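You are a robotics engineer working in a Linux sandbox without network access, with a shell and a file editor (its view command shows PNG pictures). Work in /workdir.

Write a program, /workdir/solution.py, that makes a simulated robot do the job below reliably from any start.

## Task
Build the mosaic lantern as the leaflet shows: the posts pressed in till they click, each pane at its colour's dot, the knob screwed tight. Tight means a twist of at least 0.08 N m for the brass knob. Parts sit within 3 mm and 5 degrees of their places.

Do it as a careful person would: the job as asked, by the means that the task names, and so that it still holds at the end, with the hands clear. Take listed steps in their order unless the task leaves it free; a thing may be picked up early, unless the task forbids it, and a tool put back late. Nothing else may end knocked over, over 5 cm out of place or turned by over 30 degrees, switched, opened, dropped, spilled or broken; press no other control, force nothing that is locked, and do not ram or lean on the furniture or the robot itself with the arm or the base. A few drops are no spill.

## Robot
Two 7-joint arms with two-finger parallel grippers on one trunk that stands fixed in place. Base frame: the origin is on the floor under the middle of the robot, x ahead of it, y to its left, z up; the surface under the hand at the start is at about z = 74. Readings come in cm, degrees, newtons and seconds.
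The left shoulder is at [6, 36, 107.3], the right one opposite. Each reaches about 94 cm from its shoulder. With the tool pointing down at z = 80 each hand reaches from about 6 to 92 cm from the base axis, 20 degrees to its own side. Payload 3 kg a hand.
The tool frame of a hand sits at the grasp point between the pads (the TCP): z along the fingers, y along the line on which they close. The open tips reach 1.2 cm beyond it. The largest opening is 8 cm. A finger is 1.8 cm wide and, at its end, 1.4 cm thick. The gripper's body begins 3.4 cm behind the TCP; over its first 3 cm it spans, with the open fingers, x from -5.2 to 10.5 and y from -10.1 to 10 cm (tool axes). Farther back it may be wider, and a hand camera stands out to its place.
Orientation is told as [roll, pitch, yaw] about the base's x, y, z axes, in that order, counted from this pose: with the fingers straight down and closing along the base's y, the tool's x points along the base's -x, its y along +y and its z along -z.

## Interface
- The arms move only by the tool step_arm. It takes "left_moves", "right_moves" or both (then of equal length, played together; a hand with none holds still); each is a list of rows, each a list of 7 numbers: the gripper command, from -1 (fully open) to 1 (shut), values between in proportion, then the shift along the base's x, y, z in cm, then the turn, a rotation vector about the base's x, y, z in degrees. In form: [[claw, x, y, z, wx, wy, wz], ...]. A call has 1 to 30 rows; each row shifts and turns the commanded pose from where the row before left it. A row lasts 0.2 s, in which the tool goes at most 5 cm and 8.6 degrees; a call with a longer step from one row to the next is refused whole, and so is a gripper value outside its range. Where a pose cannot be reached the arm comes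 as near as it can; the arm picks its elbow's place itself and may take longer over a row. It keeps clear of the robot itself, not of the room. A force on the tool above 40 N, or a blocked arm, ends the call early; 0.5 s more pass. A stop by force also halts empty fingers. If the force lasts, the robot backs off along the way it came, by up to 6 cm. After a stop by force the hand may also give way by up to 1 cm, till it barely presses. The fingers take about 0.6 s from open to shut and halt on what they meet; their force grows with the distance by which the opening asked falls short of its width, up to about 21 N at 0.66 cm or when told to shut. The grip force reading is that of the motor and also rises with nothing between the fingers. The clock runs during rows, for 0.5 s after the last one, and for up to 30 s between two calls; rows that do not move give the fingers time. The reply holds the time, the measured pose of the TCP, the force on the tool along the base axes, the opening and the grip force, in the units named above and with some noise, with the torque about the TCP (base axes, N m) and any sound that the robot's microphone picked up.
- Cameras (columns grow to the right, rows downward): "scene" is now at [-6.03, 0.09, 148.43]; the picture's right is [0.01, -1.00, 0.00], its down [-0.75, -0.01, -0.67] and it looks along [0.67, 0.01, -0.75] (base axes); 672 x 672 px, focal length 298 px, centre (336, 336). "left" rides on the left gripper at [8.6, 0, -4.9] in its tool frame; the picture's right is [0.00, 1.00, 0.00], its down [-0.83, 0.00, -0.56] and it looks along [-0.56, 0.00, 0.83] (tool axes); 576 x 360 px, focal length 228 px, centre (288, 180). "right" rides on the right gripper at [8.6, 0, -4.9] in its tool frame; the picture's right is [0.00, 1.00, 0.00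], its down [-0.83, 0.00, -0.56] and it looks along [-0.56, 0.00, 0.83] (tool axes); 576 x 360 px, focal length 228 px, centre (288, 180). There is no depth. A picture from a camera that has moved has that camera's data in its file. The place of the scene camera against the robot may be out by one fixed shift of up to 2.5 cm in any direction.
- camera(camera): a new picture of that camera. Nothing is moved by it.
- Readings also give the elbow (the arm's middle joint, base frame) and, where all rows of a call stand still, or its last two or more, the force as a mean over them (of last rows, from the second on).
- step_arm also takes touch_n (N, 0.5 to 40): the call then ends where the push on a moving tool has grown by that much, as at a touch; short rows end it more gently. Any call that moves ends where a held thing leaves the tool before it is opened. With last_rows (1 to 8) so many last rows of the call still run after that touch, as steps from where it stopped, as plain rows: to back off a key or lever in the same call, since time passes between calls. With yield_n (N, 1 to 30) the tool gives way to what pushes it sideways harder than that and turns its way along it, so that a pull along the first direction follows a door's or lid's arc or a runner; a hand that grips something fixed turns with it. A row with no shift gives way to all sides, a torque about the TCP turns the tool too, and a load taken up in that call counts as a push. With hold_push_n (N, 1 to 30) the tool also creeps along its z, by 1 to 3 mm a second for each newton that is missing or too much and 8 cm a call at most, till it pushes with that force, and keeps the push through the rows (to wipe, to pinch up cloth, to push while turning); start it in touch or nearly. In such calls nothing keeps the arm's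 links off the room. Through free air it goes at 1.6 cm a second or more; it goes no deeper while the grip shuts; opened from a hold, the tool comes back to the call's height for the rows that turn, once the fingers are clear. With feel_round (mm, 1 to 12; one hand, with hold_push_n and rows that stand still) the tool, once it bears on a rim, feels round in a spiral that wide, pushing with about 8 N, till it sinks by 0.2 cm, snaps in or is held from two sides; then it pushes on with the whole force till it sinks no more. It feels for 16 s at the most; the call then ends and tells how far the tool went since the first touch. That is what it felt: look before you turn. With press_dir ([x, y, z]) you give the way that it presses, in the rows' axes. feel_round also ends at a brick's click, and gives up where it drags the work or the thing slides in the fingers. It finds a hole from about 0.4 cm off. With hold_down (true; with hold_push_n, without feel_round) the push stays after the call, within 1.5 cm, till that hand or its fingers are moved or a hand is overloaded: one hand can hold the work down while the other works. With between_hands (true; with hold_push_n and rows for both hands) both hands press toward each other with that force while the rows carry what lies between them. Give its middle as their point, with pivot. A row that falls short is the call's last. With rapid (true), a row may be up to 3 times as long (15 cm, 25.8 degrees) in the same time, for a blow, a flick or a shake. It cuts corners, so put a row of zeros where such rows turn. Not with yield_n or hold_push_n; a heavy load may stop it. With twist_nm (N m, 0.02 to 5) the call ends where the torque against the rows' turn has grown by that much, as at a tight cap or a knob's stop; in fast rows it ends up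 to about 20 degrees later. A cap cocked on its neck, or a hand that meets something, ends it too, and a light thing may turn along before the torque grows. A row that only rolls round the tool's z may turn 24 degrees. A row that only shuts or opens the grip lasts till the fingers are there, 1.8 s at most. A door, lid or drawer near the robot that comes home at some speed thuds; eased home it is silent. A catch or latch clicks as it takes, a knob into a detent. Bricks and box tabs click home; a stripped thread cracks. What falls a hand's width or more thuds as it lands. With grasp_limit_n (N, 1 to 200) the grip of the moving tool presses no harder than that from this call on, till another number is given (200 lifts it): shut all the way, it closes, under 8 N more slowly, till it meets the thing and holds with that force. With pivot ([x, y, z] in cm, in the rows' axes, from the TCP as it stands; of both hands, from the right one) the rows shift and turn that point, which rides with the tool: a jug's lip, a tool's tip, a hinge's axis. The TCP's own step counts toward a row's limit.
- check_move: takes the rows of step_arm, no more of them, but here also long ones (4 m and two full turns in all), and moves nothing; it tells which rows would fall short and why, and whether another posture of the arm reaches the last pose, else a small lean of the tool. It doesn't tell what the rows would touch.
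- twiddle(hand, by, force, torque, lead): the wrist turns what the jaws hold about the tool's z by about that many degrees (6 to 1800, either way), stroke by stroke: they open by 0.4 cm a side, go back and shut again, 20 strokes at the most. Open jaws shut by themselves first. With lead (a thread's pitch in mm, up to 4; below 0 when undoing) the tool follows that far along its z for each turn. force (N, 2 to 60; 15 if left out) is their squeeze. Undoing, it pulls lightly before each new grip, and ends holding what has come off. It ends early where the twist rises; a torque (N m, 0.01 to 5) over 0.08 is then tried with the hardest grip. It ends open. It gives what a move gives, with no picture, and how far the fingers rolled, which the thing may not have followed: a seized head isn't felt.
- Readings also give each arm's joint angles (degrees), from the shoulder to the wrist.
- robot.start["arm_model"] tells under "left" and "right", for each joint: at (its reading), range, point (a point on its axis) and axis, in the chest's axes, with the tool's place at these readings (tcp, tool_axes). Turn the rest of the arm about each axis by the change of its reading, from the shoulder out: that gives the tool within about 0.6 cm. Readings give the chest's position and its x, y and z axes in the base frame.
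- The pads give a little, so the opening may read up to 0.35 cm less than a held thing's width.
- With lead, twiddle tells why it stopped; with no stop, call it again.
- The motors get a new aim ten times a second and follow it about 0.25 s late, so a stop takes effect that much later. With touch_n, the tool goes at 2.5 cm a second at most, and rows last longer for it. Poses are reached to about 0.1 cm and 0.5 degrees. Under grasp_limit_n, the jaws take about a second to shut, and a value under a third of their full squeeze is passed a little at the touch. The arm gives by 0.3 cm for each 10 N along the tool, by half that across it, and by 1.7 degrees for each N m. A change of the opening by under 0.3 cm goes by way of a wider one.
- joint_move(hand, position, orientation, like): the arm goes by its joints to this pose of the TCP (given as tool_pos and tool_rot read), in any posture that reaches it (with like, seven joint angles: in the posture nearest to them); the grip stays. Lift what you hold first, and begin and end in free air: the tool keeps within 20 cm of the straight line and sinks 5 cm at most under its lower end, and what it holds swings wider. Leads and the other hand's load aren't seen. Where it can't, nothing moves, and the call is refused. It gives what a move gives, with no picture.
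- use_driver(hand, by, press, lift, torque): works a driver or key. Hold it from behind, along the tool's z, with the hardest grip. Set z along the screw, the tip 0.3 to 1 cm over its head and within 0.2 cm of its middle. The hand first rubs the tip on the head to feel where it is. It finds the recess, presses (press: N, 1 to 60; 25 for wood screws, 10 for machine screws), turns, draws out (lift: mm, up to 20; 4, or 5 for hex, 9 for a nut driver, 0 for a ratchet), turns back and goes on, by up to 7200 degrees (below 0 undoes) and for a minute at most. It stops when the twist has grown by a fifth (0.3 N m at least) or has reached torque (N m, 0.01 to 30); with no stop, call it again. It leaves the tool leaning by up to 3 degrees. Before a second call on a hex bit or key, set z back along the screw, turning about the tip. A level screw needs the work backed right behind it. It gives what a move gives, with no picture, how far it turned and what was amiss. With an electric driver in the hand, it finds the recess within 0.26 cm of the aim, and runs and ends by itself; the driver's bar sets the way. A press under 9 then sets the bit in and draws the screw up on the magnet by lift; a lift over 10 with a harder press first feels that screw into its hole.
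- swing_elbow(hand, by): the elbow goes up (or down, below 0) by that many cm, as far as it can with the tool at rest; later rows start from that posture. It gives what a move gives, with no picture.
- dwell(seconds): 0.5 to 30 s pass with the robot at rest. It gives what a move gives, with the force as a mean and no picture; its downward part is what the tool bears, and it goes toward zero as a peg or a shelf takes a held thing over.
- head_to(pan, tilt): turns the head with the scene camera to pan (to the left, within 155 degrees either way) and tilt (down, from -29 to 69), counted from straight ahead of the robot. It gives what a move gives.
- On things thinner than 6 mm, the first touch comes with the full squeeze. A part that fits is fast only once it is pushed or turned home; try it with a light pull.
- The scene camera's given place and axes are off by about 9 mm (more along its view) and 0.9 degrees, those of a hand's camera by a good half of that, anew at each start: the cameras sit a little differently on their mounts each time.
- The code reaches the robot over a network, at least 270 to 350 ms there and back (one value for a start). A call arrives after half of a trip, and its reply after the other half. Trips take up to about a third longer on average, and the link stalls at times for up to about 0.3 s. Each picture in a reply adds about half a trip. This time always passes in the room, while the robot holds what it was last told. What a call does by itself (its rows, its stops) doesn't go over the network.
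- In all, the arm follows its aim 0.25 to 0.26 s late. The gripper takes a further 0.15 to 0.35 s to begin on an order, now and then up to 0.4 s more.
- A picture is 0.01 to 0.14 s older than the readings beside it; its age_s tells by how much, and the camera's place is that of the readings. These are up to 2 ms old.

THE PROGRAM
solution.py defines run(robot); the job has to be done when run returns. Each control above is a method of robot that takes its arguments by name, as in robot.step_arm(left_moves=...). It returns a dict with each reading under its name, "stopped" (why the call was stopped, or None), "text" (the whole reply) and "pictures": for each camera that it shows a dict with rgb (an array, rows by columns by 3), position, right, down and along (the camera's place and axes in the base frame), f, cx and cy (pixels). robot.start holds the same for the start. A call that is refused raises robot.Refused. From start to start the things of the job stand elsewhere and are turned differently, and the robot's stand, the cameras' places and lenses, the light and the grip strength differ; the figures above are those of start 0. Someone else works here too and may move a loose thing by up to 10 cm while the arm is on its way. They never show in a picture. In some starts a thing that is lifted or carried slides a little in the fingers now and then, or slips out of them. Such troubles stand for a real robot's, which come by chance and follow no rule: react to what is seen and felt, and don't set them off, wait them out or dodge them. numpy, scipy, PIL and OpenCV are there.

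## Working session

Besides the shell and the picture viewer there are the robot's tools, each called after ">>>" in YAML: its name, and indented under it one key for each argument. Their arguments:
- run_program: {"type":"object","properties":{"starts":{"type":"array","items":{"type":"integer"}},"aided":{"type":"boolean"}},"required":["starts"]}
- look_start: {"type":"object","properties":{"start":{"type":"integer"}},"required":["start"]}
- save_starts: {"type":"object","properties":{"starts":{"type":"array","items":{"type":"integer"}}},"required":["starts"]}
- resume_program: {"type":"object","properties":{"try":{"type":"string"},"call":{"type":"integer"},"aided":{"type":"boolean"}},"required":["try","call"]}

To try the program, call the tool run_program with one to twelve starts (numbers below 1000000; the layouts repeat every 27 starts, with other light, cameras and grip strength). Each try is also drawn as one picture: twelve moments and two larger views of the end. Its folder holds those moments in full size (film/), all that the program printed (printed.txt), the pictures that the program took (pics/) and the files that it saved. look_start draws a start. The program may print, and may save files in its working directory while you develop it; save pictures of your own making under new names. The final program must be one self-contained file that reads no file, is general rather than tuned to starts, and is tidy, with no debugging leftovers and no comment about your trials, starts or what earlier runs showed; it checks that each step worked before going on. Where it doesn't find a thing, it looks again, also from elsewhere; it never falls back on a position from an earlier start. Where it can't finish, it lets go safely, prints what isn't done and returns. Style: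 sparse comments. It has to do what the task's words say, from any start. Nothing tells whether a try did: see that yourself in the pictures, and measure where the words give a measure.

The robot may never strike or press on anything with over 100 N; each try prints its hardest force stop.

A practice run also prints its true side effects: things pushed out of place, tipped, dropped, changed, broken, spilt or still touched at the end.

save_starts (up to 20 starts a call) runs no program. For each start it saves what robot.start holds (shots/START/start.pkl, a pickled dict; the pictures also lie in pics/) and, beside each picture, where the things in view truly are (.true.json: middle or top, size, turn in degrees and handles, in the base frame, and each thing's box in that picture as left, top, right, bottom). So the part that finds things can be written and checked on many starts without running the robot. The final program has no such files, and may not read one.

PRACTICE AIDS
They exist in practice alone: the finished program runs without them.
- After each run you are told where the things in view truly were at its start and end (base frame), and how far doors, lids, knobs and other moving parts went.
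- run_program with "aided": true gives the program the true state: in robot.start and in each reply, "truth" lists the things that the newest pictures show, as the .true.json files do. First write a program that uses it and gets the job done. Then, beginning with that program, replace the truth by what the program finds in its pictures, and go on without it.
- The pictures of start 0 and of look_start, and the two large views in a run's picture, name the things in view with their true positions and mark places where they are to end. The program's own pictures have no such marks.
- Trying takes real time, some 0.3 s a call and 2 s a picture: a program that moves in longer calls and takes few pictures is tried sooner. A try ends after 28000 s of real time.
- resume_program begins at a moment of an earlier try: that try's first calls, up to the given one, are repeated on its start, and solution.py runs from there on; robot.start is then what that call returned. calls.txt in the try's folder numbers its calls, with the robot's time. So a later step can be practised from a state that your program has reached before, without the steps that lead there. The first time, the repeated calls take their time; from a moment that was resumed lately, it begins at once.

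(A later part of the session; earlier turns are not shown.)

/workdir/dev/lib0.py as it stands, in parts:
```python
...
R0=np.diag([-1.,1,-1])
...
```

View /workdir/pics/a.png

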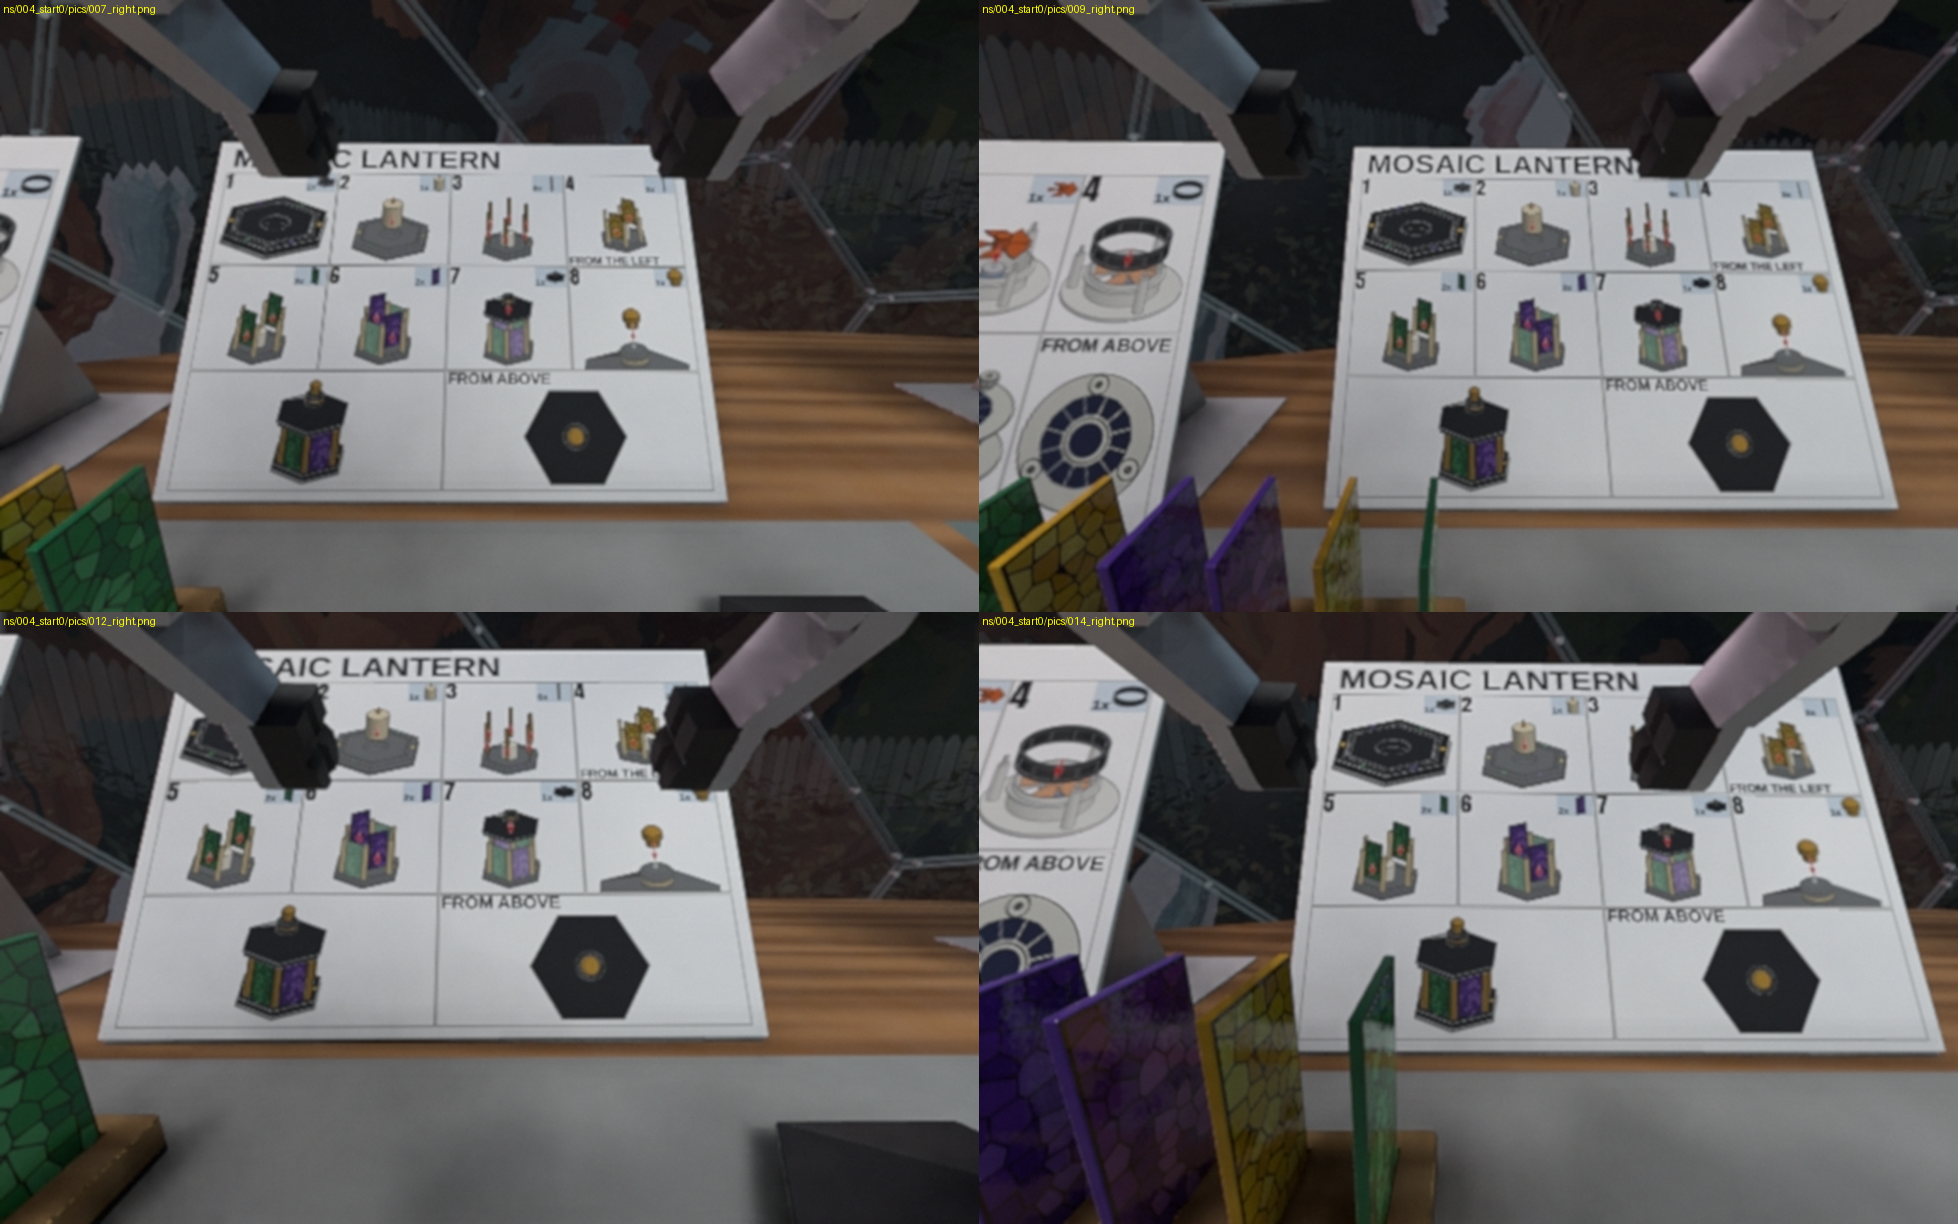

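View /workdir/pics/b.png

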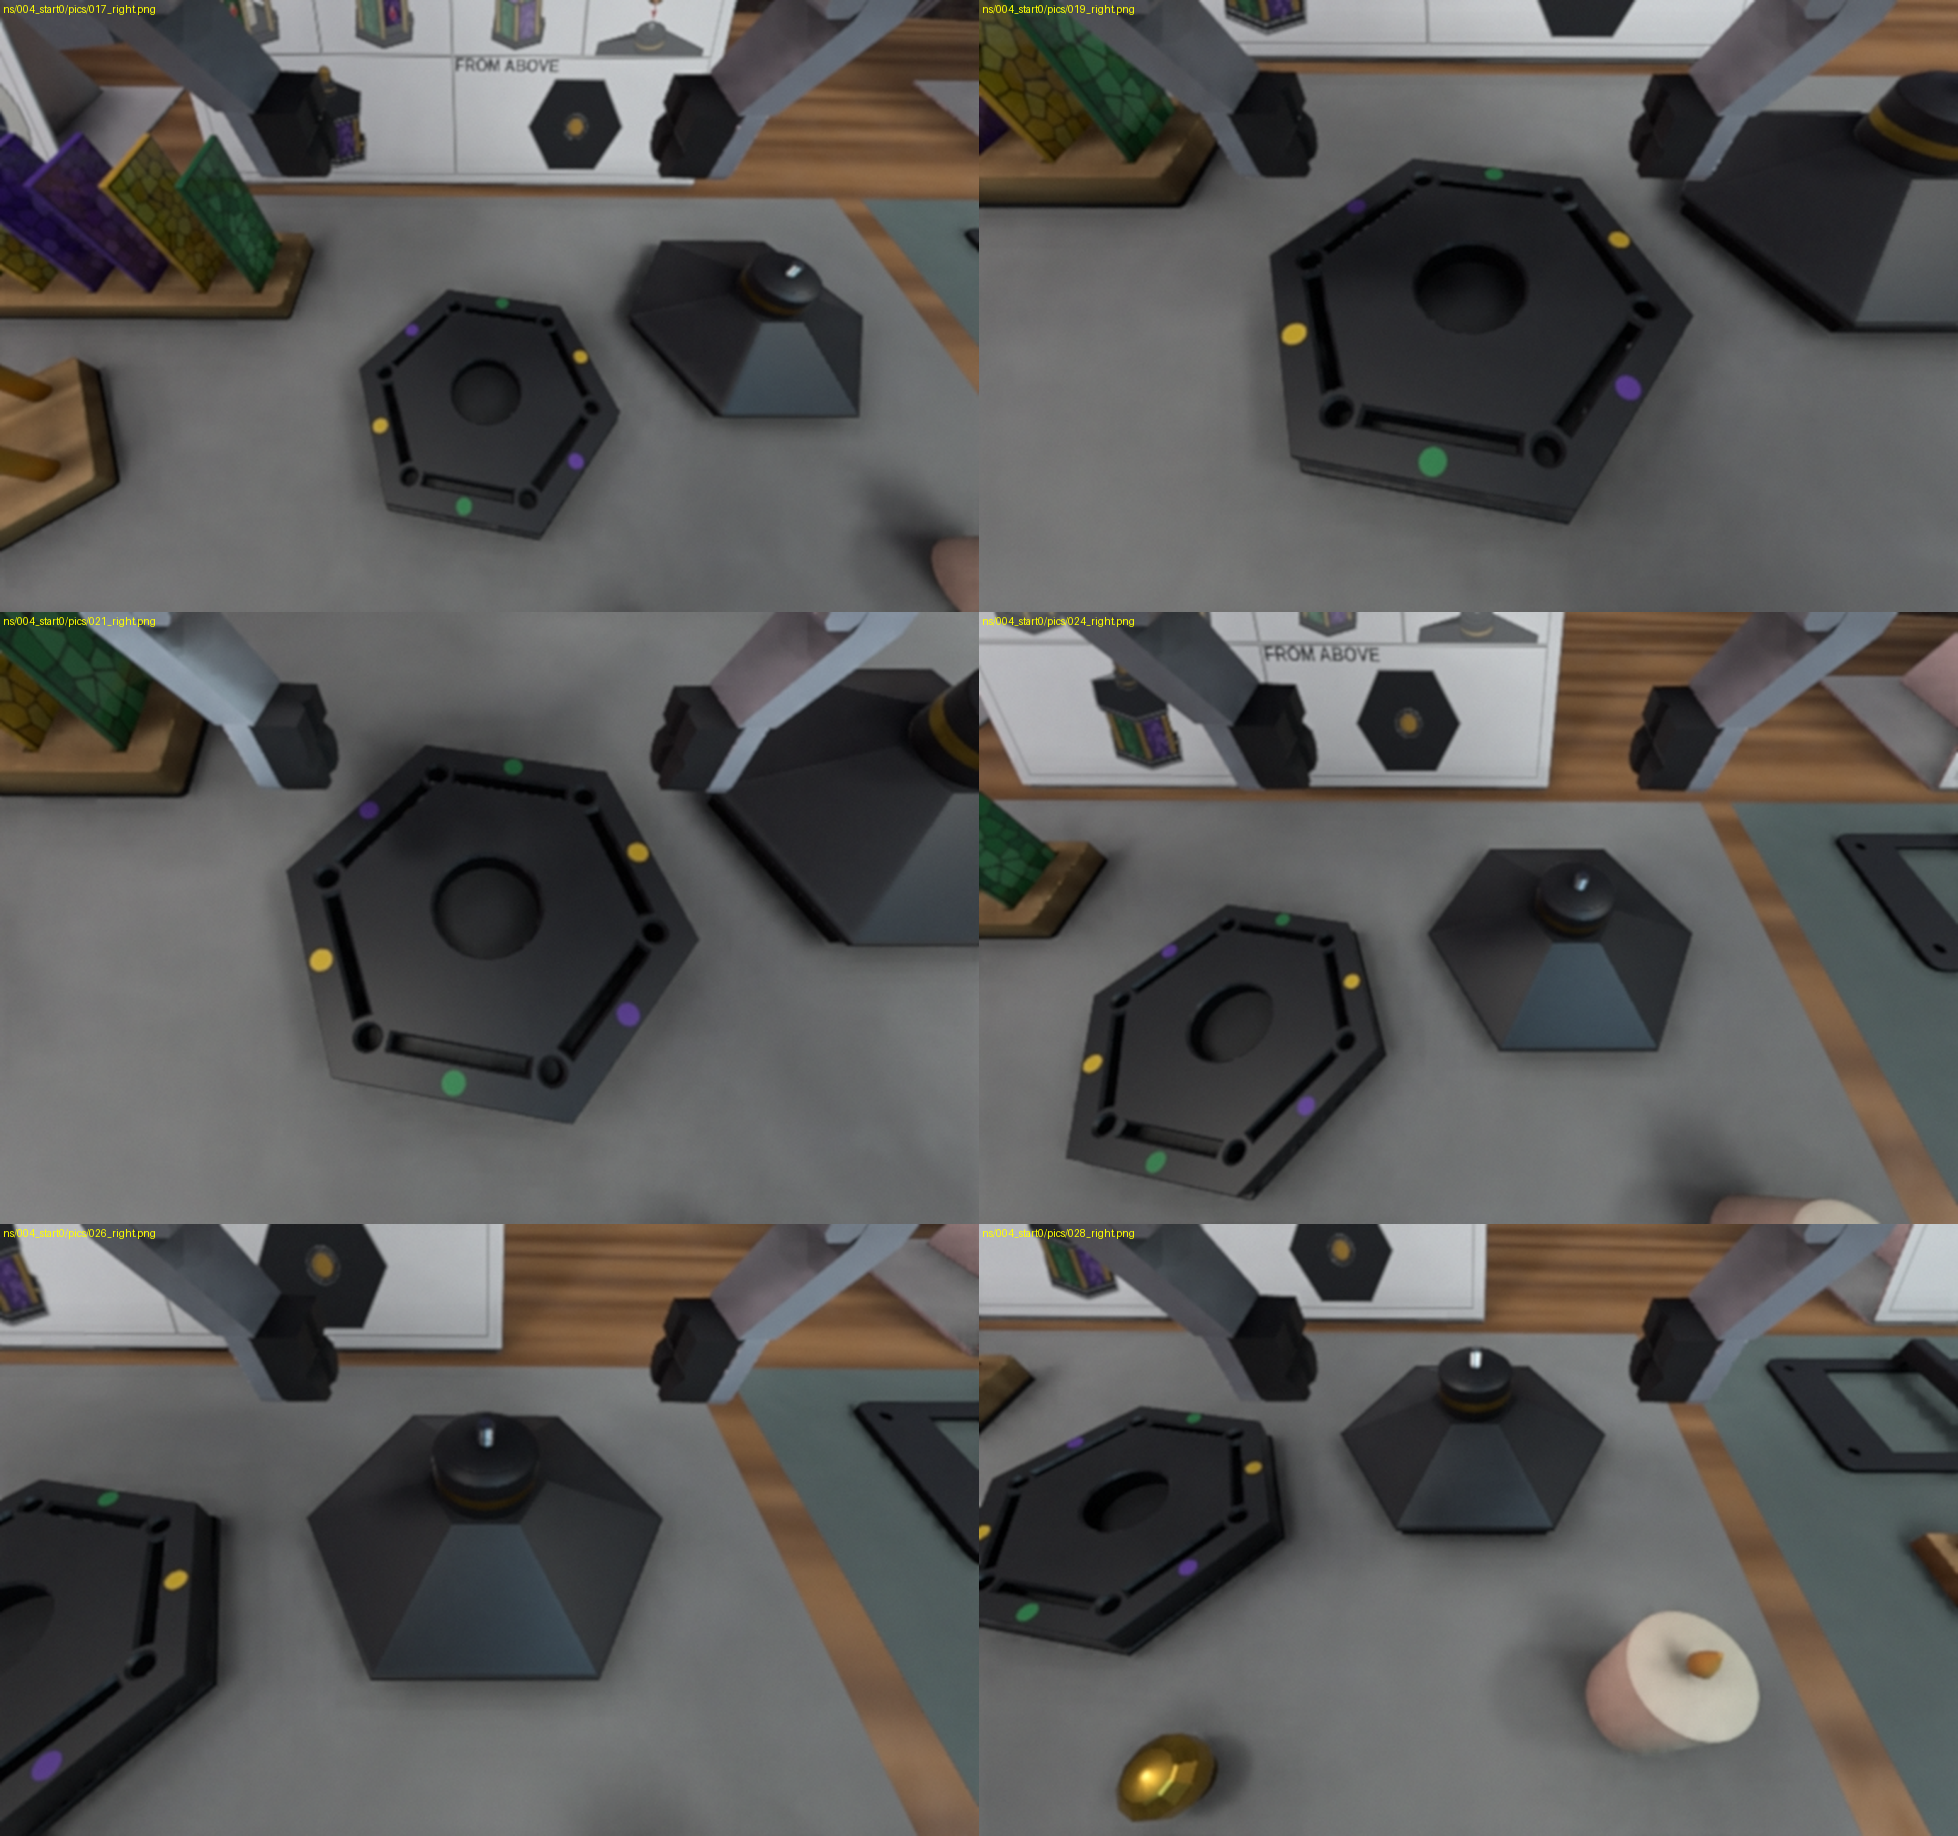

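View /workdir/pics/c.png

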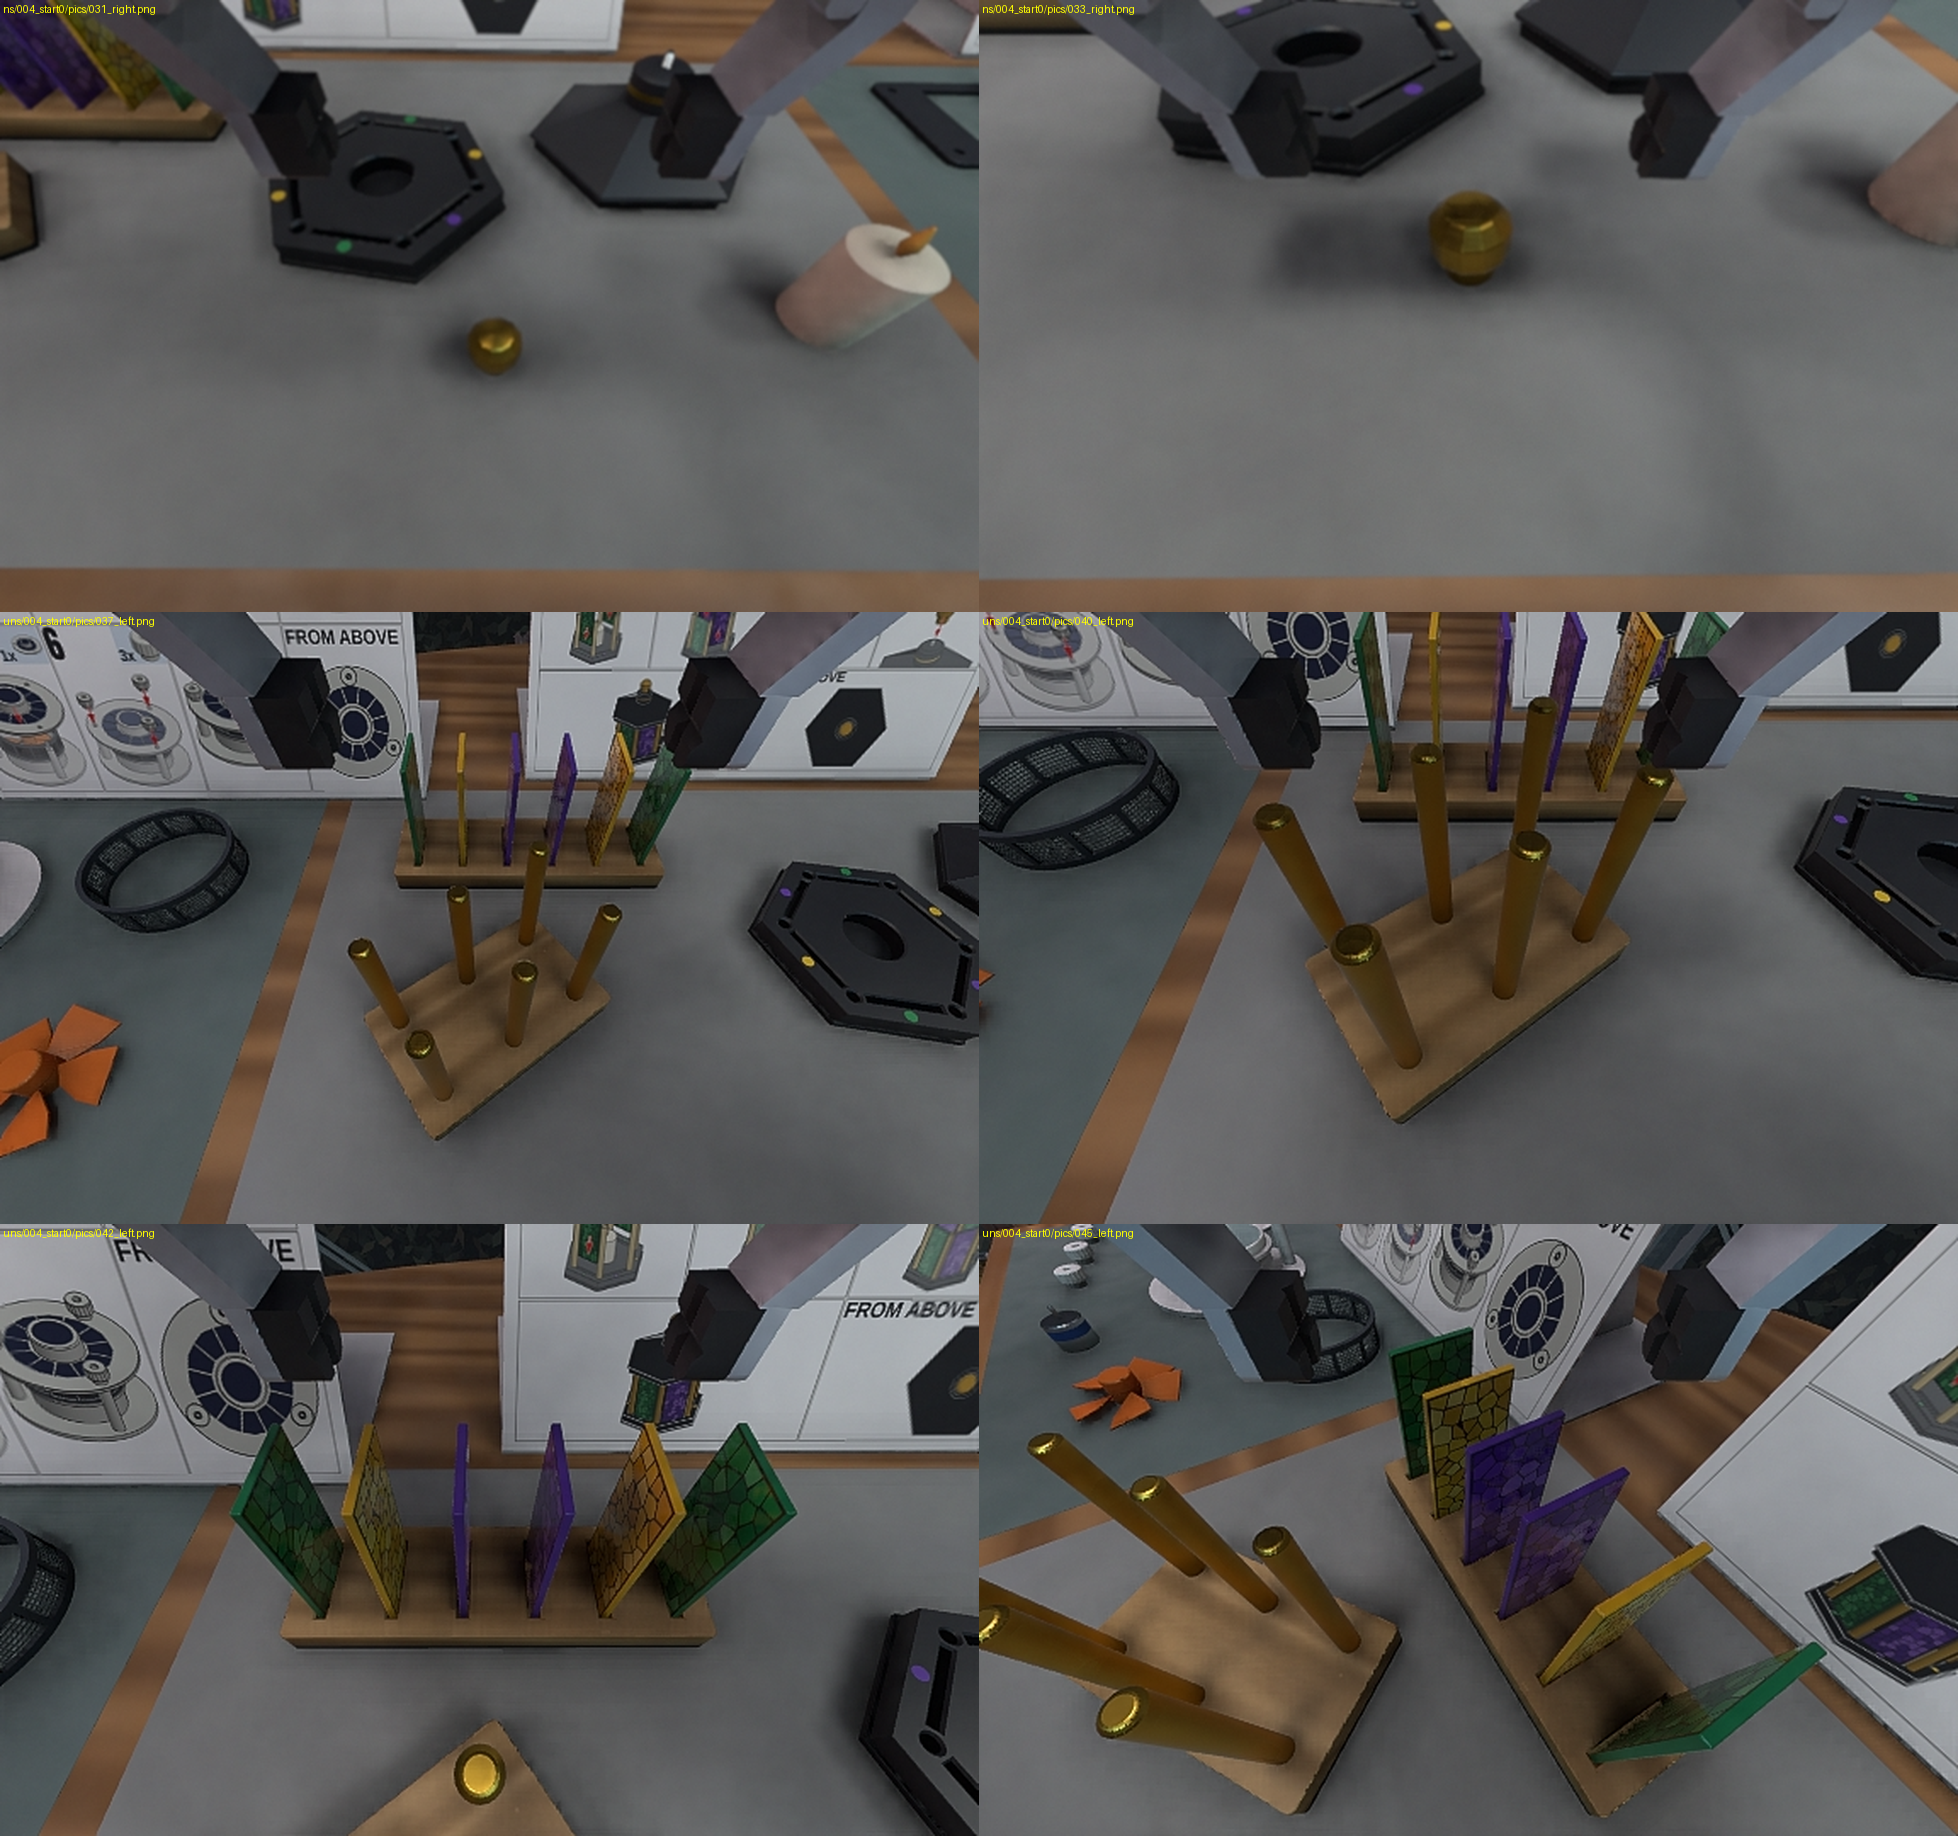

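```bash
cd /workdir; cat > dev/vis0.py <<'E'
import numpy as np, cv2, pickle, glob, json
from scipy.spatial.transform import Rotation as Rot
from scipy.optimize import least_squares
from PIL import Image
class Cam:
    def __init__(s,p,cal=None):
        s.rgb=p['rgb']; s.f=p['f']; s.c=np.array([p['cx'],p['cy']])
        s.p0=np.array(p['position'],float); A=np.array([p['right'],p['down'],p['along']],float).T
        u,_,vt=np.linalg.svd(A); s.R0=u@vt; s.set(np.zeros(6) if cal is None else cal)
    def set(s,cal):
        s.p=s.p0+s.R0@cal[:3]; s.R=s.R0@Rot.from_rotvec(cal[3:6],degrees=True).as_matrix(); s.k=cal[6:] 
        return s
    def proj(s,P):
        q=(np.asarray(P,float)-s.p)@s.R; n=q[...,:2]/q[...,2:]
        if len(s.k): n=n*(1+s.k[0]+s.k[1]*(n**2).sum(-1,keepdims=True))
        return n*s.f+s.c-0.5
    def ray(s,uv):
        uv=np.asarray(uv,float); n=(uv+0.5-s.c)/s.f
        return np.concatenate([n,np.ones_like(n[...,:1])],-1)@s.R.T
    def onz(s,uv,z):
        d=s.ray(uv); return s.p+d*((z-s.p[2])/d[...,2:])
    def ortho(s,c,z,half,res):
        g=np.arange(-half,half+1e-6,res); X,Y=np.meshgrid(c[0]-g,c[1]-g,indexing='ij')
        uv=s.proj(np.stack([X,Y,np.full_like(X,z)],-1)).astype(np.float32)
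        return cv2.remap(s.rgb,uv[...,0],uv[...,1],cv2.INTER_CUBIC),X,Y
def load(f): return pickle.load(open(f,'rb'))
def loadpng(f):
    p=json.load(open(f[:-4]+'.json')); p['rgb']=np.array(Image.open(f).convert('RGB')); return p
E
cat > dev/ba0.py <<'E'
import sys; sys.path.insert(0,'dev')
from vis0 import *
fs=[f for f in sorted(glob.glob('runs/004_start0/p*.pkl'))][5:12]
cams=[Cam(load(f)['pic']) for f in fs]
obs=[]
for i,c in enumerate(cams):
    im,X,Y=c.ortho((74,-8.1),75.8,8.5,0.04); im=im.astype(float)
    ch=im.max(2)-im.min(2)
    n,lab,st,ce=cv2.connectedComponentsWithStats((ch>25).astype(np.uint8))
    for k in range(1,n):
        a=st[k,4]*0.04**2
        if not 0.3<a<1.3: continue
        m=cv2.dilate((lab==k).astype(np.uint8),np.ones((7,7)))>0
        pk=np.percentile(ch[lab==k],80); w=np.clip((ch/pk-0.3)/0.4,0,1)*m
        P=np.array([(X*w).sum()/w.sum(),(Y*w).sum()/w.sum(),75.8])
        d=P[:2]-[74,-8.1]; r=np.hypot(*d); an=np.degrees(np.arctan2(d[1],d[0]))
        if not 5<r<7.2: continue
        j=int(round((an+10)/60))%6
        obs.append((i,j,c.proj(P))); print(i,j,P.round(2),round(r,2),round(an,1),round(np.sqrt(w.sum()*0.0016/np.pi),3),im[lab==k].mean(0).round())
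def res(x,dist):
    out=[]
    for c in cams: c.set(np.r_[x[:6],x[11:13]] if dist else x[:6])
    for i,j,uv in obs:
        a=np.radians(x[8]+60*j); out+=list(cams[i].proj([x[6]+x[10]*np.cos(a),x[7]+x[10]*np.sin(a),x[9]])-uv)
    return np.r_[out,x[:3]/0.3*0.1,x[3:6]/0.3*0.1]
for dist in (0,1):
    x0=np.r_[np.zeros(6),74,-8.1,-10,75.8,6.1,[0,0][:2*dist]]
    r=least_squares(res,x0,args=(dist,),loss='soft_l1',f_scale=0.3)
    print(r.x.round(3),np.sqrt(np.mean(r.fun**2))); print(r.fun.round(1))
    print('sd',(np.sqrt(np.diag(np.linalg.inv(r.jac.T@r.jac)))*0.15).round(3))
E
python3 dev/ba0.py
```

```text
0 0 [79.84 -9.25 75.8 ] 5.95 -11.1 0.408 [40. 83. 56.]
0 1 [77.78 -3.55 75.8 ] 5.91 50.3 0.43 [ 71.  52. 107.]
0 5 [ 75.94 -13.88  75.8 ] 6.1 -71.5 0.422 [124. 104.  45.]
0 2 [71.79 -2.52 75.8 ] 6.01 111.6 0.403 [140. 119.  57.]
0 4 [ 69.97 -12.86  75.8 ] 6.23 -130.2 0.403 [ 77.  58. 117.]
0 3 [67.9  -7.18 75.8 ] 6.17 171.4 0.378 [ 60. 112.  77.]
1 0 [79.82 -9.31 75.8 ] 5.94 -11.7 0.391 [41. 88. 58.]
1 1 [77.76 -3.6  75.8 ] 5.86 50.1 0.397 [47. 32. 75.]
1 5 [ 75.88 -13.95  75.8 ] 6.14 -72.2 0.391 [124. 103.  40.]
1 2 [71.75 -2.57 75.8 ] 5.97 112.2 0.388 [149. 125.  48.]
1 4 [ 69.91 -12.91  75.8 ] 6.31 -130.4 0.381 [ 76.  54. 118.]
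1 3 [67.84 -7.24 75.8 ] 6.22 172.1 0.371 [ 57. 116.  77.]
2 0 [79.87 -9.3  75.8 ] 5.99 -11.6 0.381 [33. 77. 49.]
2 1 [77.8  -3.57 75.8 ] 5.92 50.0 0.394 [54. 37. 87.]
2 5 [ 75.93 -13.95  75.8 ] 6.16 -71.7 0.388 [128. 107.  42.]
2 2 [71.79 -2.52 75.8 ] 6.0 111.6 0.384 [158. 134.  61.]
2 4 [ 69.96 -12.89  75.8 ] 6.27 -130.2 0.382 [ 79.  60. 120.]
2 3 [67.88 -7.21 75.8 ] 6.19 171.7 0.368 [ 67. 124.  86.]
3 0 [79.88 -9.18 75.8 ] 5.97 -10.4 0.403 [43. 88. 60.]
3 1 [77.78 -3.45 75.8 ] 5.99 50.9 0.414 [ 71.  52. 106.]
3 5 [ 75.95 -13.88  75.8 ] 6.1 -71.4 0.409 [136. 116.  51.]
3 2 [71.78 -2.42 75.8 ] 6.1 111.4 0.402 [142. 121.  53.]
3 4 [ 69.96 -12.86  75.8 ] 6.24 -130.3 0.38 [ 90.  70. 129.]
3 3 [67.87 -7.14 75.8 ] 6.21 171.1 0.371 [ 63. 115.  79.]
4 0 [79.87 -9.08 75.8 ] 5.95 -9.5 0.395 [41. 89. 59.]
4 5 [ 75.92 -13.84  75.8 ] 6.06 -71.5 0.396 [140. 117.  48.]
4 4 [ 69.9  -12.83  75.8 ] 6.26 -130.9 0.379 [ 81.  60. 120.]
5 0 [80.   -9.01 75.8 ] 6.07 -8.6 0.416 [44. 89. 61.]
5 1 [77.92 -3.23 75.8 ] 6.25 51.2 0.431 [ 70.  53. 104.]
5 5 [ 76.03 -13.78  75.8 ] 6.03 -70.3 0.423 [116.  97.  43.]
5 2 [71.93 -2.34 75.8 ] 6.13 109.8 0.314 [128. 107.  43.]
5 4 [ 69.99 -12.76  75.8 ] 6.15 -130.7 0.405 [ 74.  53. 113.]
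5 3 [67.89 -6.99 75.8 ] 6.21 169.7 0.388 [ 48. 101.  66.]
6 0 [80.06 -9.17 75.8 ] 6.15 -10.1 0.443 [50. 89. 63.]
6 5 [ 76.09 -13.87  75.8 ] 6.14 -70.1 0.47 [114.  97.  46.]
6 2 [71.96 -2.38 75.8 ] 6.07 109.7 0.449 [112.  94.  42.]
6 4 [ 70.05 -12.85  75.8 ] 6.18 -129.8 0.436 [61. 44. 95.]
6 3 [67.98 -7.11 75.8 ] 6.1 170.7 0.404 [42. 89. 59.]
[-1.2000e-02  1.4200e-01  2.0000e-01  3.8900e-01 -3.6500e-01 -1.4200e-01
  7.3943e+01 -8.3640e+00 -9.9330e+00  7.5697e+01  6.0430e+00] 0.2542228401330609
[ 0.1  0.1  0.1  0.1  0.1  0.1  0.1  0.   0.2  0.1  0.2  0.1 -0.   0.2
  0.2  0.1  0.   0.1  0.1 -0.1  0.2  0.   0.2 -0.  -0.2  0.  -0.3  0.
 -0.2 -0.  -0.4 -0.  -0.3 -0.1 -0.2  0.1  0.1 -0.   0.2  0.   0.2 -0.
  0.  -0.1  0.3 -0.   0.1  0.1 -0.1 -0.   0.2 -0.1  0.   0.1 -0.3 -0.
 -0.2 -0.1 -0.1 -0.1  1.7 -0.9 -0.1 -0.1 -0.5  0.  -0.1  0.2 -0.1  0.
 -0.1 -0.1 -0.  -0.  -0.1 -0.  -0.   0.   0.1  0.1 -0.1 -0. ]
sd [0.425 0.047 0.02  0.022 0.024 0.015 0.044 0.426 0.023 0.025 0.003]
[-2.2000e-02  1.4400e-01  1.9600e-01  3.8900e-01 -3.6000e-01 -1.4200e-01
  7.3945e+01 -8.3730e+00 -9.9330e+00  7.5698e+01  6.0430e+00  0.0000e+00
  0.0000e+00] 0.25516423239486136
[ 0.1  0.1  0.1  0.1  0.1  0.   0.1  0.   0.2  0.1  0.2  0.1 -0.   0.2
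  0.2  0.1  0.   0.1  0.1 -0.1  0.2  0.   0.2  0.  -0.2  0.  -0.3  0.
 -0.3 -0.  -0.4 -0.  -0.3 -0.1 -0.2  0.1  0.1 -0.   0.2  0.   0.2 -0.1
  0.  -0.1  0.3 -0.   0.1  0.1 -0.1 -0.1  0.2 -0.1  0.   0.1 -0.3 -0.
 -0.2 -0.1 -0.1 -0.1  1.7 -0.9 -0.1 -0.1 -0.5  0.  -0.1  0.2 -0.1  0.
 -0.1 -0.1 -0.  -0.  -0.1 -0.  -0.   0.   0.1  0.1 -0.1 -0. ]
sd [0.428 0.049 0.026 0.024 0.033 0.015 0.046 0.428 0.024 0.025 0.003 0.001
 0.001]
```

```bash
cd /workdir; cat > dev/lib0.py <<'E'
import numpy as np, pickle
from scipy.spatial.transform import Rotation as Rot
def ori(r,p,y): return Rot.from_euler('xyz',[r,p,y],degrees=True)
def lean(yaw,tilt): return ori(0,0,yaw)*ori(0,-tilt,0)
class Bot:
    def __init__(s,robot):
        s.r=robot; s.last=robot.start; s.n=0
        s.claw={h:(-1 if s.last[h+'_width']>7.5 else 1) for h in('left','right')}
        s.cmd={h:s.pose(h) for h in('left','right')}
    def pose(s,h): return np.array(s.last[h+'_tool_pos']),ori(*s.last[h+'_tool_rot'])
    def err(s,h,p=None,R=None):
        a,b=s.pose(h); p=s.cmd[h][0] if p is None else p; R=s.cmd[h][1] if R is None else R
        return a-p,(b*R.inv()).as_rotvec(degrees=True)
    def rep(s,h,tag=''):
        e,w=s.err(h); L=s.last
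        extra=[l for l in L['text'].split('\n') if not l.startswith(('t:','left_','right_','chest','head','left joints','right joints'))]
        print(h[0],tag,'t',L['t'],'p',L[h+'_tool_pos'],'e',e.round(2),w.round(1),'F',L[h+'_wrist_force'],'w',L[h+'_width'],L[h+'_grasp_force'],'j4',L[h+'_joint angles'][3],*extra)
    def go(s,h,p=None,R=None,step=4.,claw=None,wait=0,tag='',**k):
        p0,Ra=s.cmd[h]
        if claw is not None: s.claw[h]=claw
        d=np.zeros(3) if p is None else np.array(p)-p0
        w=np.zeros(3) if R is None else (R*Ra.inv()).as_rotvec(degrees=True)
        n=int(max(1,np.ceil(np.linalg.norm(d)/step),np.ceil(np.linalg.norm(w)/8)))
        rows=[[s.claw[h],*(d/n),*(w/n)]]*n+[[s.claw[h],0,0,0,0,0,0]]*wait
        s.cmd[h]=(p0+d,Rot.from_rotvec(w,degrees=True)*Ra)
        for i in range(0,len(rows),30):
            s.last=s.r.step_arm(**{h+'_moves':[list(map(float,r)) for r in rows[i:i+30]]},**k)
            if s.last['stopped']: break
        s.rep(h,tag)
        if s.last['stopped']: s.cmd[h]=s.pose(h)
        return s.last
    def by(s,h,d,**k): return s.go(h,s.cmd[h][0]+d,**k)
    def fine(s,h,p,R,n=2):
        s.go(h,p,R)
        for i in range(n):
            e,w=s.err(h,np.array(p),R)
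            if np.abs(e).max()<0.03 and np.abs(w).max()<0.15: break
            s.go(h,s.cmd[h][0]-e,Rot.from_rotvec(-w,degrees=True)*s.cmd[h][1],tag='fine')
    def width(s,h,w,**k): return s.go(h,claw=float(np.clip(1-w/4,-1,1)),tag='grip',**k)
    def pic(s,h,name=None):
        r=s.r.camera(camera=h); p=r['pictures'][h]
        s.n+=1
        pickle.dump(dict(pic=p,hand=h,truth=r.get('truth'),read={k:v for k,v in s.last.items() if k not in('pictures','truth')}),open(f'p{s.n:02d}_{name}.pkl','wb'))
        return p
E
cat dev/lib0.py > solution.py; cat >> solution.py <<'E'
def run(robot):
    b=Bot(robot)
    b.go('left',[55,45,105])
    print(robot.camera(camera='right').keys())
    b.go('right',[72,-8,88]); b.go('right',tag='zero'); b.go('right',wait=5,tag='zero')
    b.by('right',[0.1,0,0]);b.by('right',[0.1,0,0]);b.by('right',[-0.1,0,0]);b.by('right',[0,0.05,0]);b.by('right',[0,0.05,0]);b.by('right',[0,0,-1]);b.by('right',[0,0,1])
    b.pic('right','cal')
    b.go('right',[74,-8,88],ori(0,0,-75)); b.pic('right','cal')
    b.go('right',[74,-8,88],ori(0,0,0))
    b.go('right',[74,-8,88],ori(0,0,90)); b.pic('right','cal')
    b.go('right',[74,-8,88],ori(0,0,170)); b.pic('right','cal')
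    b.go('right',[74,-8,88],ori(0,0,90))
    b.go('right',[72,-8,81],ori(0,0,0)); b.pic('right','cal')
    b.go('right',[72,-8,100],ori(0,0,0)); b.pic('right','cal')
    # base move
    b.go('right',[74,-8.1,85],ori(0,0,80))
    b.width('right',0)
    b.go('right',[74,-8.1,77.5])
    b.go('right',[74,-8.1,74.5],step=0.3,touch_n=3)
    b.by('right',[0,0,0.25])
    b.by('right',[-8,5,0],step=0.5)
    b.by('right',[0,0,10])
    b.width('right',8)
    b.go('right',[62,-25,100],ori(0,0,0)); b.pic('right','after')
    b.go('right',[62,-25,95],ori(0,0,0))
    b.go('left',[62,0,97],ori(0,0,-90)*ori(0,-56,0)); b.pic('left','hand')
    b.go('right',R=ori(0,0,45)); b.pic('left','hand')
    b.go('right',R=ori(0,0,90)); b.pic('left','hand')
    b.go('right',R=ori(0,0,0)); b.width('right',0); b.pic('left','hand'); b.pic('right','shut');b.width('right',8)
    b.go('left',[62,20,97])
    # roof
    b.go('right',[79.4,-25.4,90],ori(0,0,0))
    b.fine('right',[79.4,-25.4,78.9],ori(0,0,0)); b.pic('right','roof')
    b.width('right',0); b.pic('right','roof')
    b.by('right',[0,0,12],step=1,wait=3)
    b.go('right',[66,-25,106],ori(0,0,0),step=2)
    b.go('left',[66,-2,102],ori(0,0,-90)*ori(0,-56,0)); b.pic('left','roof')
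    b.go('right',[66,-22,108],ori(50,0,0),step=2); b.pic('left','roof')
    b.go('right',[66,-18,107],ori(70,0,0),step=2); b.pic('left','roof')
    b.go('right',[66,-25,106],ori(0,0,0),step=2)
    b.go('right',[79.4,-25.4,90],ori(0,0,0),step=2)
    b.go('right',[79.4,-25.4,78.7],step=0.5,touch_n=3)
    b.width('right',8); b.by('right',[0,0,12])
E
```

```text
(no output)
```

>>> run_program:
  starts: [0]

```text
start 0: the program ran to its end; ended at 122 s after 68 calls; force stops 0; side effects: none; picture: runs/005_start0/film.png
truly, at the start (base frame, cm): lantern base middle [74.0, -8.1, 74.9], turned -100.0 degrees; pillar candle middle [64.9, -31.8, 77.3], turned 14.0 degrees; lantern roof middle [79.4, -25.4, 77.2], turned -90.0 degrees; yellow mosaic pane middle [82.9, 21.3, 79.4], turned 0.0 degrees; green mosaic pane middle [82.9, 24.9, 79.4], turned 0.0 degrees; purple mosaic pane middle [82.9, 17.7, 79.4], turned 0.0 degrees; yellow mosaic pane middle [82.9, 10.5, 79.4], turned 0.0 degrees; green mosaic pane middle [82.9, 6.9, 79.4], turned 0.0 degrees; purple mosaic pane middle [82.9, 14.1, 79.4], turned 0.0 degrees; brass knob middle [62.4, -15.0, 75.3], turned 48.0 degrees; brass post middle [63.8, 21.9, 79.8], turned -54.0 degrees; brass post middle [66.7, 17.9, 79.8], turned -54.0 degrees; brass post middle [69.6, 13.8, 79.8], turned -54.0 degrees; brass post middle [67.8, 24.8, 79.8], turned -54.0 degrees; brass post middle [70.7, 20.8, 79.8], turned -54.0 degrees; brass post middle [73.7, 16.7, 79.8], turned -54.0 degrees
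truly, at the end (base frame, cm): lantern base middle [66.2, -3.4, 74.9], turned -95.0 degrees; pillar candle middle [64.9, -31.8, 77.3], turned 14.0 degrees; lantern roof middle [79.7, -25.5, 77.2], turned -90.0 degrees; yellow mosaic pane middle [82.9, 21.3, 79.4], turned 0.0 degrees; green mosaic pane middle [82.9, 24.9, 79.4], turned 0.0 degrees; purple mosaic pane middle [82.9, 17.7, 79.4], turned 0.0 degrees; yellow mosaic pane middle [82.9, 10.5, 79.4], turned 0.0 degrees; green mosaic pane middle [82.9, 6.9, 79.4], turned 0.0 degrees; purple mosaic pane middle [82.9, 14.1, 79.4], turned 0.0 degrees; brass knob middle [62.4, -15.0, 75.3], turned 48.0 degrees; brass post middle [63.8, 21.9, 79.8], turned -54.0 degrees; brass post middle [66.7, 17.9, 79.8], turned -54.0 degrees; brass post middle [69.6, 13.8, 79.8], turned -54.0 degrees; brass post middle [67.8, 24.8, 79.8], turned -54.0 degrees; brass post middle [70.7, 20.8, 79.8], turned -54.0 degrees; brass post middle [73.7, 16.7, 79.8], turned -54.0 degrees
.06] [ 0.  -0.3  0.4] F [-1.2, 0.6, -0.4] w 8.0 0.1 j4 121.6
r  t 72.0 p [62.04, -25.01, 94.96] e [ 0.04 -0.01 -0.04] [ 0.1 -0.2  0.2] F [0.5, 0.4, 0.0] w 8.0 0.0 j4 121.5
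r  t 75.9 p [62.12, -24.98, 94.86] e [ 0.12  0.02 -0.14] [-0.1 -0.2 -0.3] F [0.2, 0.1, -0.4] w 8.0 0.0 j4 121.4
r grip t 77.7 p [62.12, -24.98, 94.86] e [ 0.12  0.02 -0.14] [-0.1 -0.2 -0. ] F [-0.1, 0.5, -0.4] w 0.0 16.1 j4 121.4
r grip t 80.7 p [62.12, -24.98, 94.86] e [ 0.12  0.02 -0.14] [-0.1 -0.2 -0. ] F [-0.8, -0.1, 0.2] w 8.0 0.0 j4 121.4
l  t 82.6 p [61.73, 20.27, 97.03] e [-0.27  0.27  0.03] [-0.1 -0.2  0.1] F [0.9, -0.6, -0.5] w 8.0 0.0 j4 120.7
r  t 84.5 p [79.72, -25.29, 90.16] e [0.32 0.11 0.16] [-0.1 -0.1 -0. ] F [-0.1, 0.7, 0.1] w 8.0 0.0 j4 74.7
r  t 86.1 p [79.58, -25.58, 78.95] e [ 0.18 -0.18  0.05] [-0.1 -0.2 -0. ] F [0.0, 1.1, -0.2] w 8.0 0.1 j4 74.3
r fine t 87.2 p [79.32, -25.4, 78.87] e [ 0.1  -0.18  0.02] [-0.2 -0.4 -0. ] F [-0.2, 0.2, 0.8] w 8.0 0.2 j4 75.2
r fine t 88.4 p [79.35, -25.41, 78.89] e [ 0.05 -0.19  0.01] [-0.3 -0.2  0. ] F [0.7, -0.2, 0.4] w 8.0 0.0 j4 74.4
r grip t 91.0 p [79.32, -25.41, 78.86] e [ 0.02 -0.19 -0.02] [-0.3 -0.1  0. ] F [-0.9, 0.8, 0.5] w 3.79 21.1 j4 74.5
r  t 95.5 p [79.43, -25.29, 90.71] e [ 0.13 -0.07 -0.17] [-0.3 -0.1  0. ] F [0.5, -0.3, -1.2] w 3.79 20.5 j4 75.2
r  t 98.6 p [65.94, -25.0, 105.64] e [-0.06  0.   -0.36] [-0.1 -0.1 -0. ] F [-0.1, -1.0, -2.0] w 3.79 21.3 j4 106.3
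l  t 100.7 p [65.92, -1.88, 101.95] e [-0.08  0.12 -0.05] [ 0.1  0.2 -0. ] F [0.7, 0.3, -0.1] w 8.0 0.1 j4 101.8
r  t 103.6 p [66.01, -22.02, 107.88] e [ 0.01 -0.02 -0.12] [ 0.1 -0.2 -0.1] F [-0.9, 1.2, -1.9] w 3.79 20.7 j4 108.8
r  t 105.8 p [66.07, -18.14, 106.96] e [ 0.07 -0.14 -0.04] [-0.3 -0.2 -0.1] F [0.2, 0.4, -2.7] w 3.79 20.8 j4 110.0
r  t 109.0 p [66.18, -25.03, 106.06] e [ 0.18 -0.03  0.06] [-0.  -0.4 -0.1] F [-0.7, -0.2, -1.6] w 3.79 21.6 j4 105.6
r  t 112.1 p [79.42, -25.42, 90.13] e [ 0.02 -0.02  0.13] [ 0.1 -0.3 -0.1] F [-0.3, 0.2, -1.0] w 3.79 21.1 j4 76.3
r  t 117.9 p [79.62, -25.5, 78.83] e [ 0.22 -0.1   0.13] [-0.  -0.3 -0.1] F [0.1, -0.2, -2.0] w 3.79 21.0 j4 74.1 stopped in row 23 (right hand): the force on the tool changed by as much as was asked; the commanded pose now lies on the row's line, as far along as the tool got
r grip t 119.9 p [79.64, -25.5, 78.84] e [0.02 0.   0.01] [0. 0. 0.] F [-0.3, -0.2, 0.4] w 8.03 0.0 j4 74.1
r  t 121.3 p [79.38, -25.49, 90.84] e [-0.24  0.01  0.01] [0.  0.  0.1] F [1.1, 0.5, -0.8] w 8.03 0.1 j4 76.4
```

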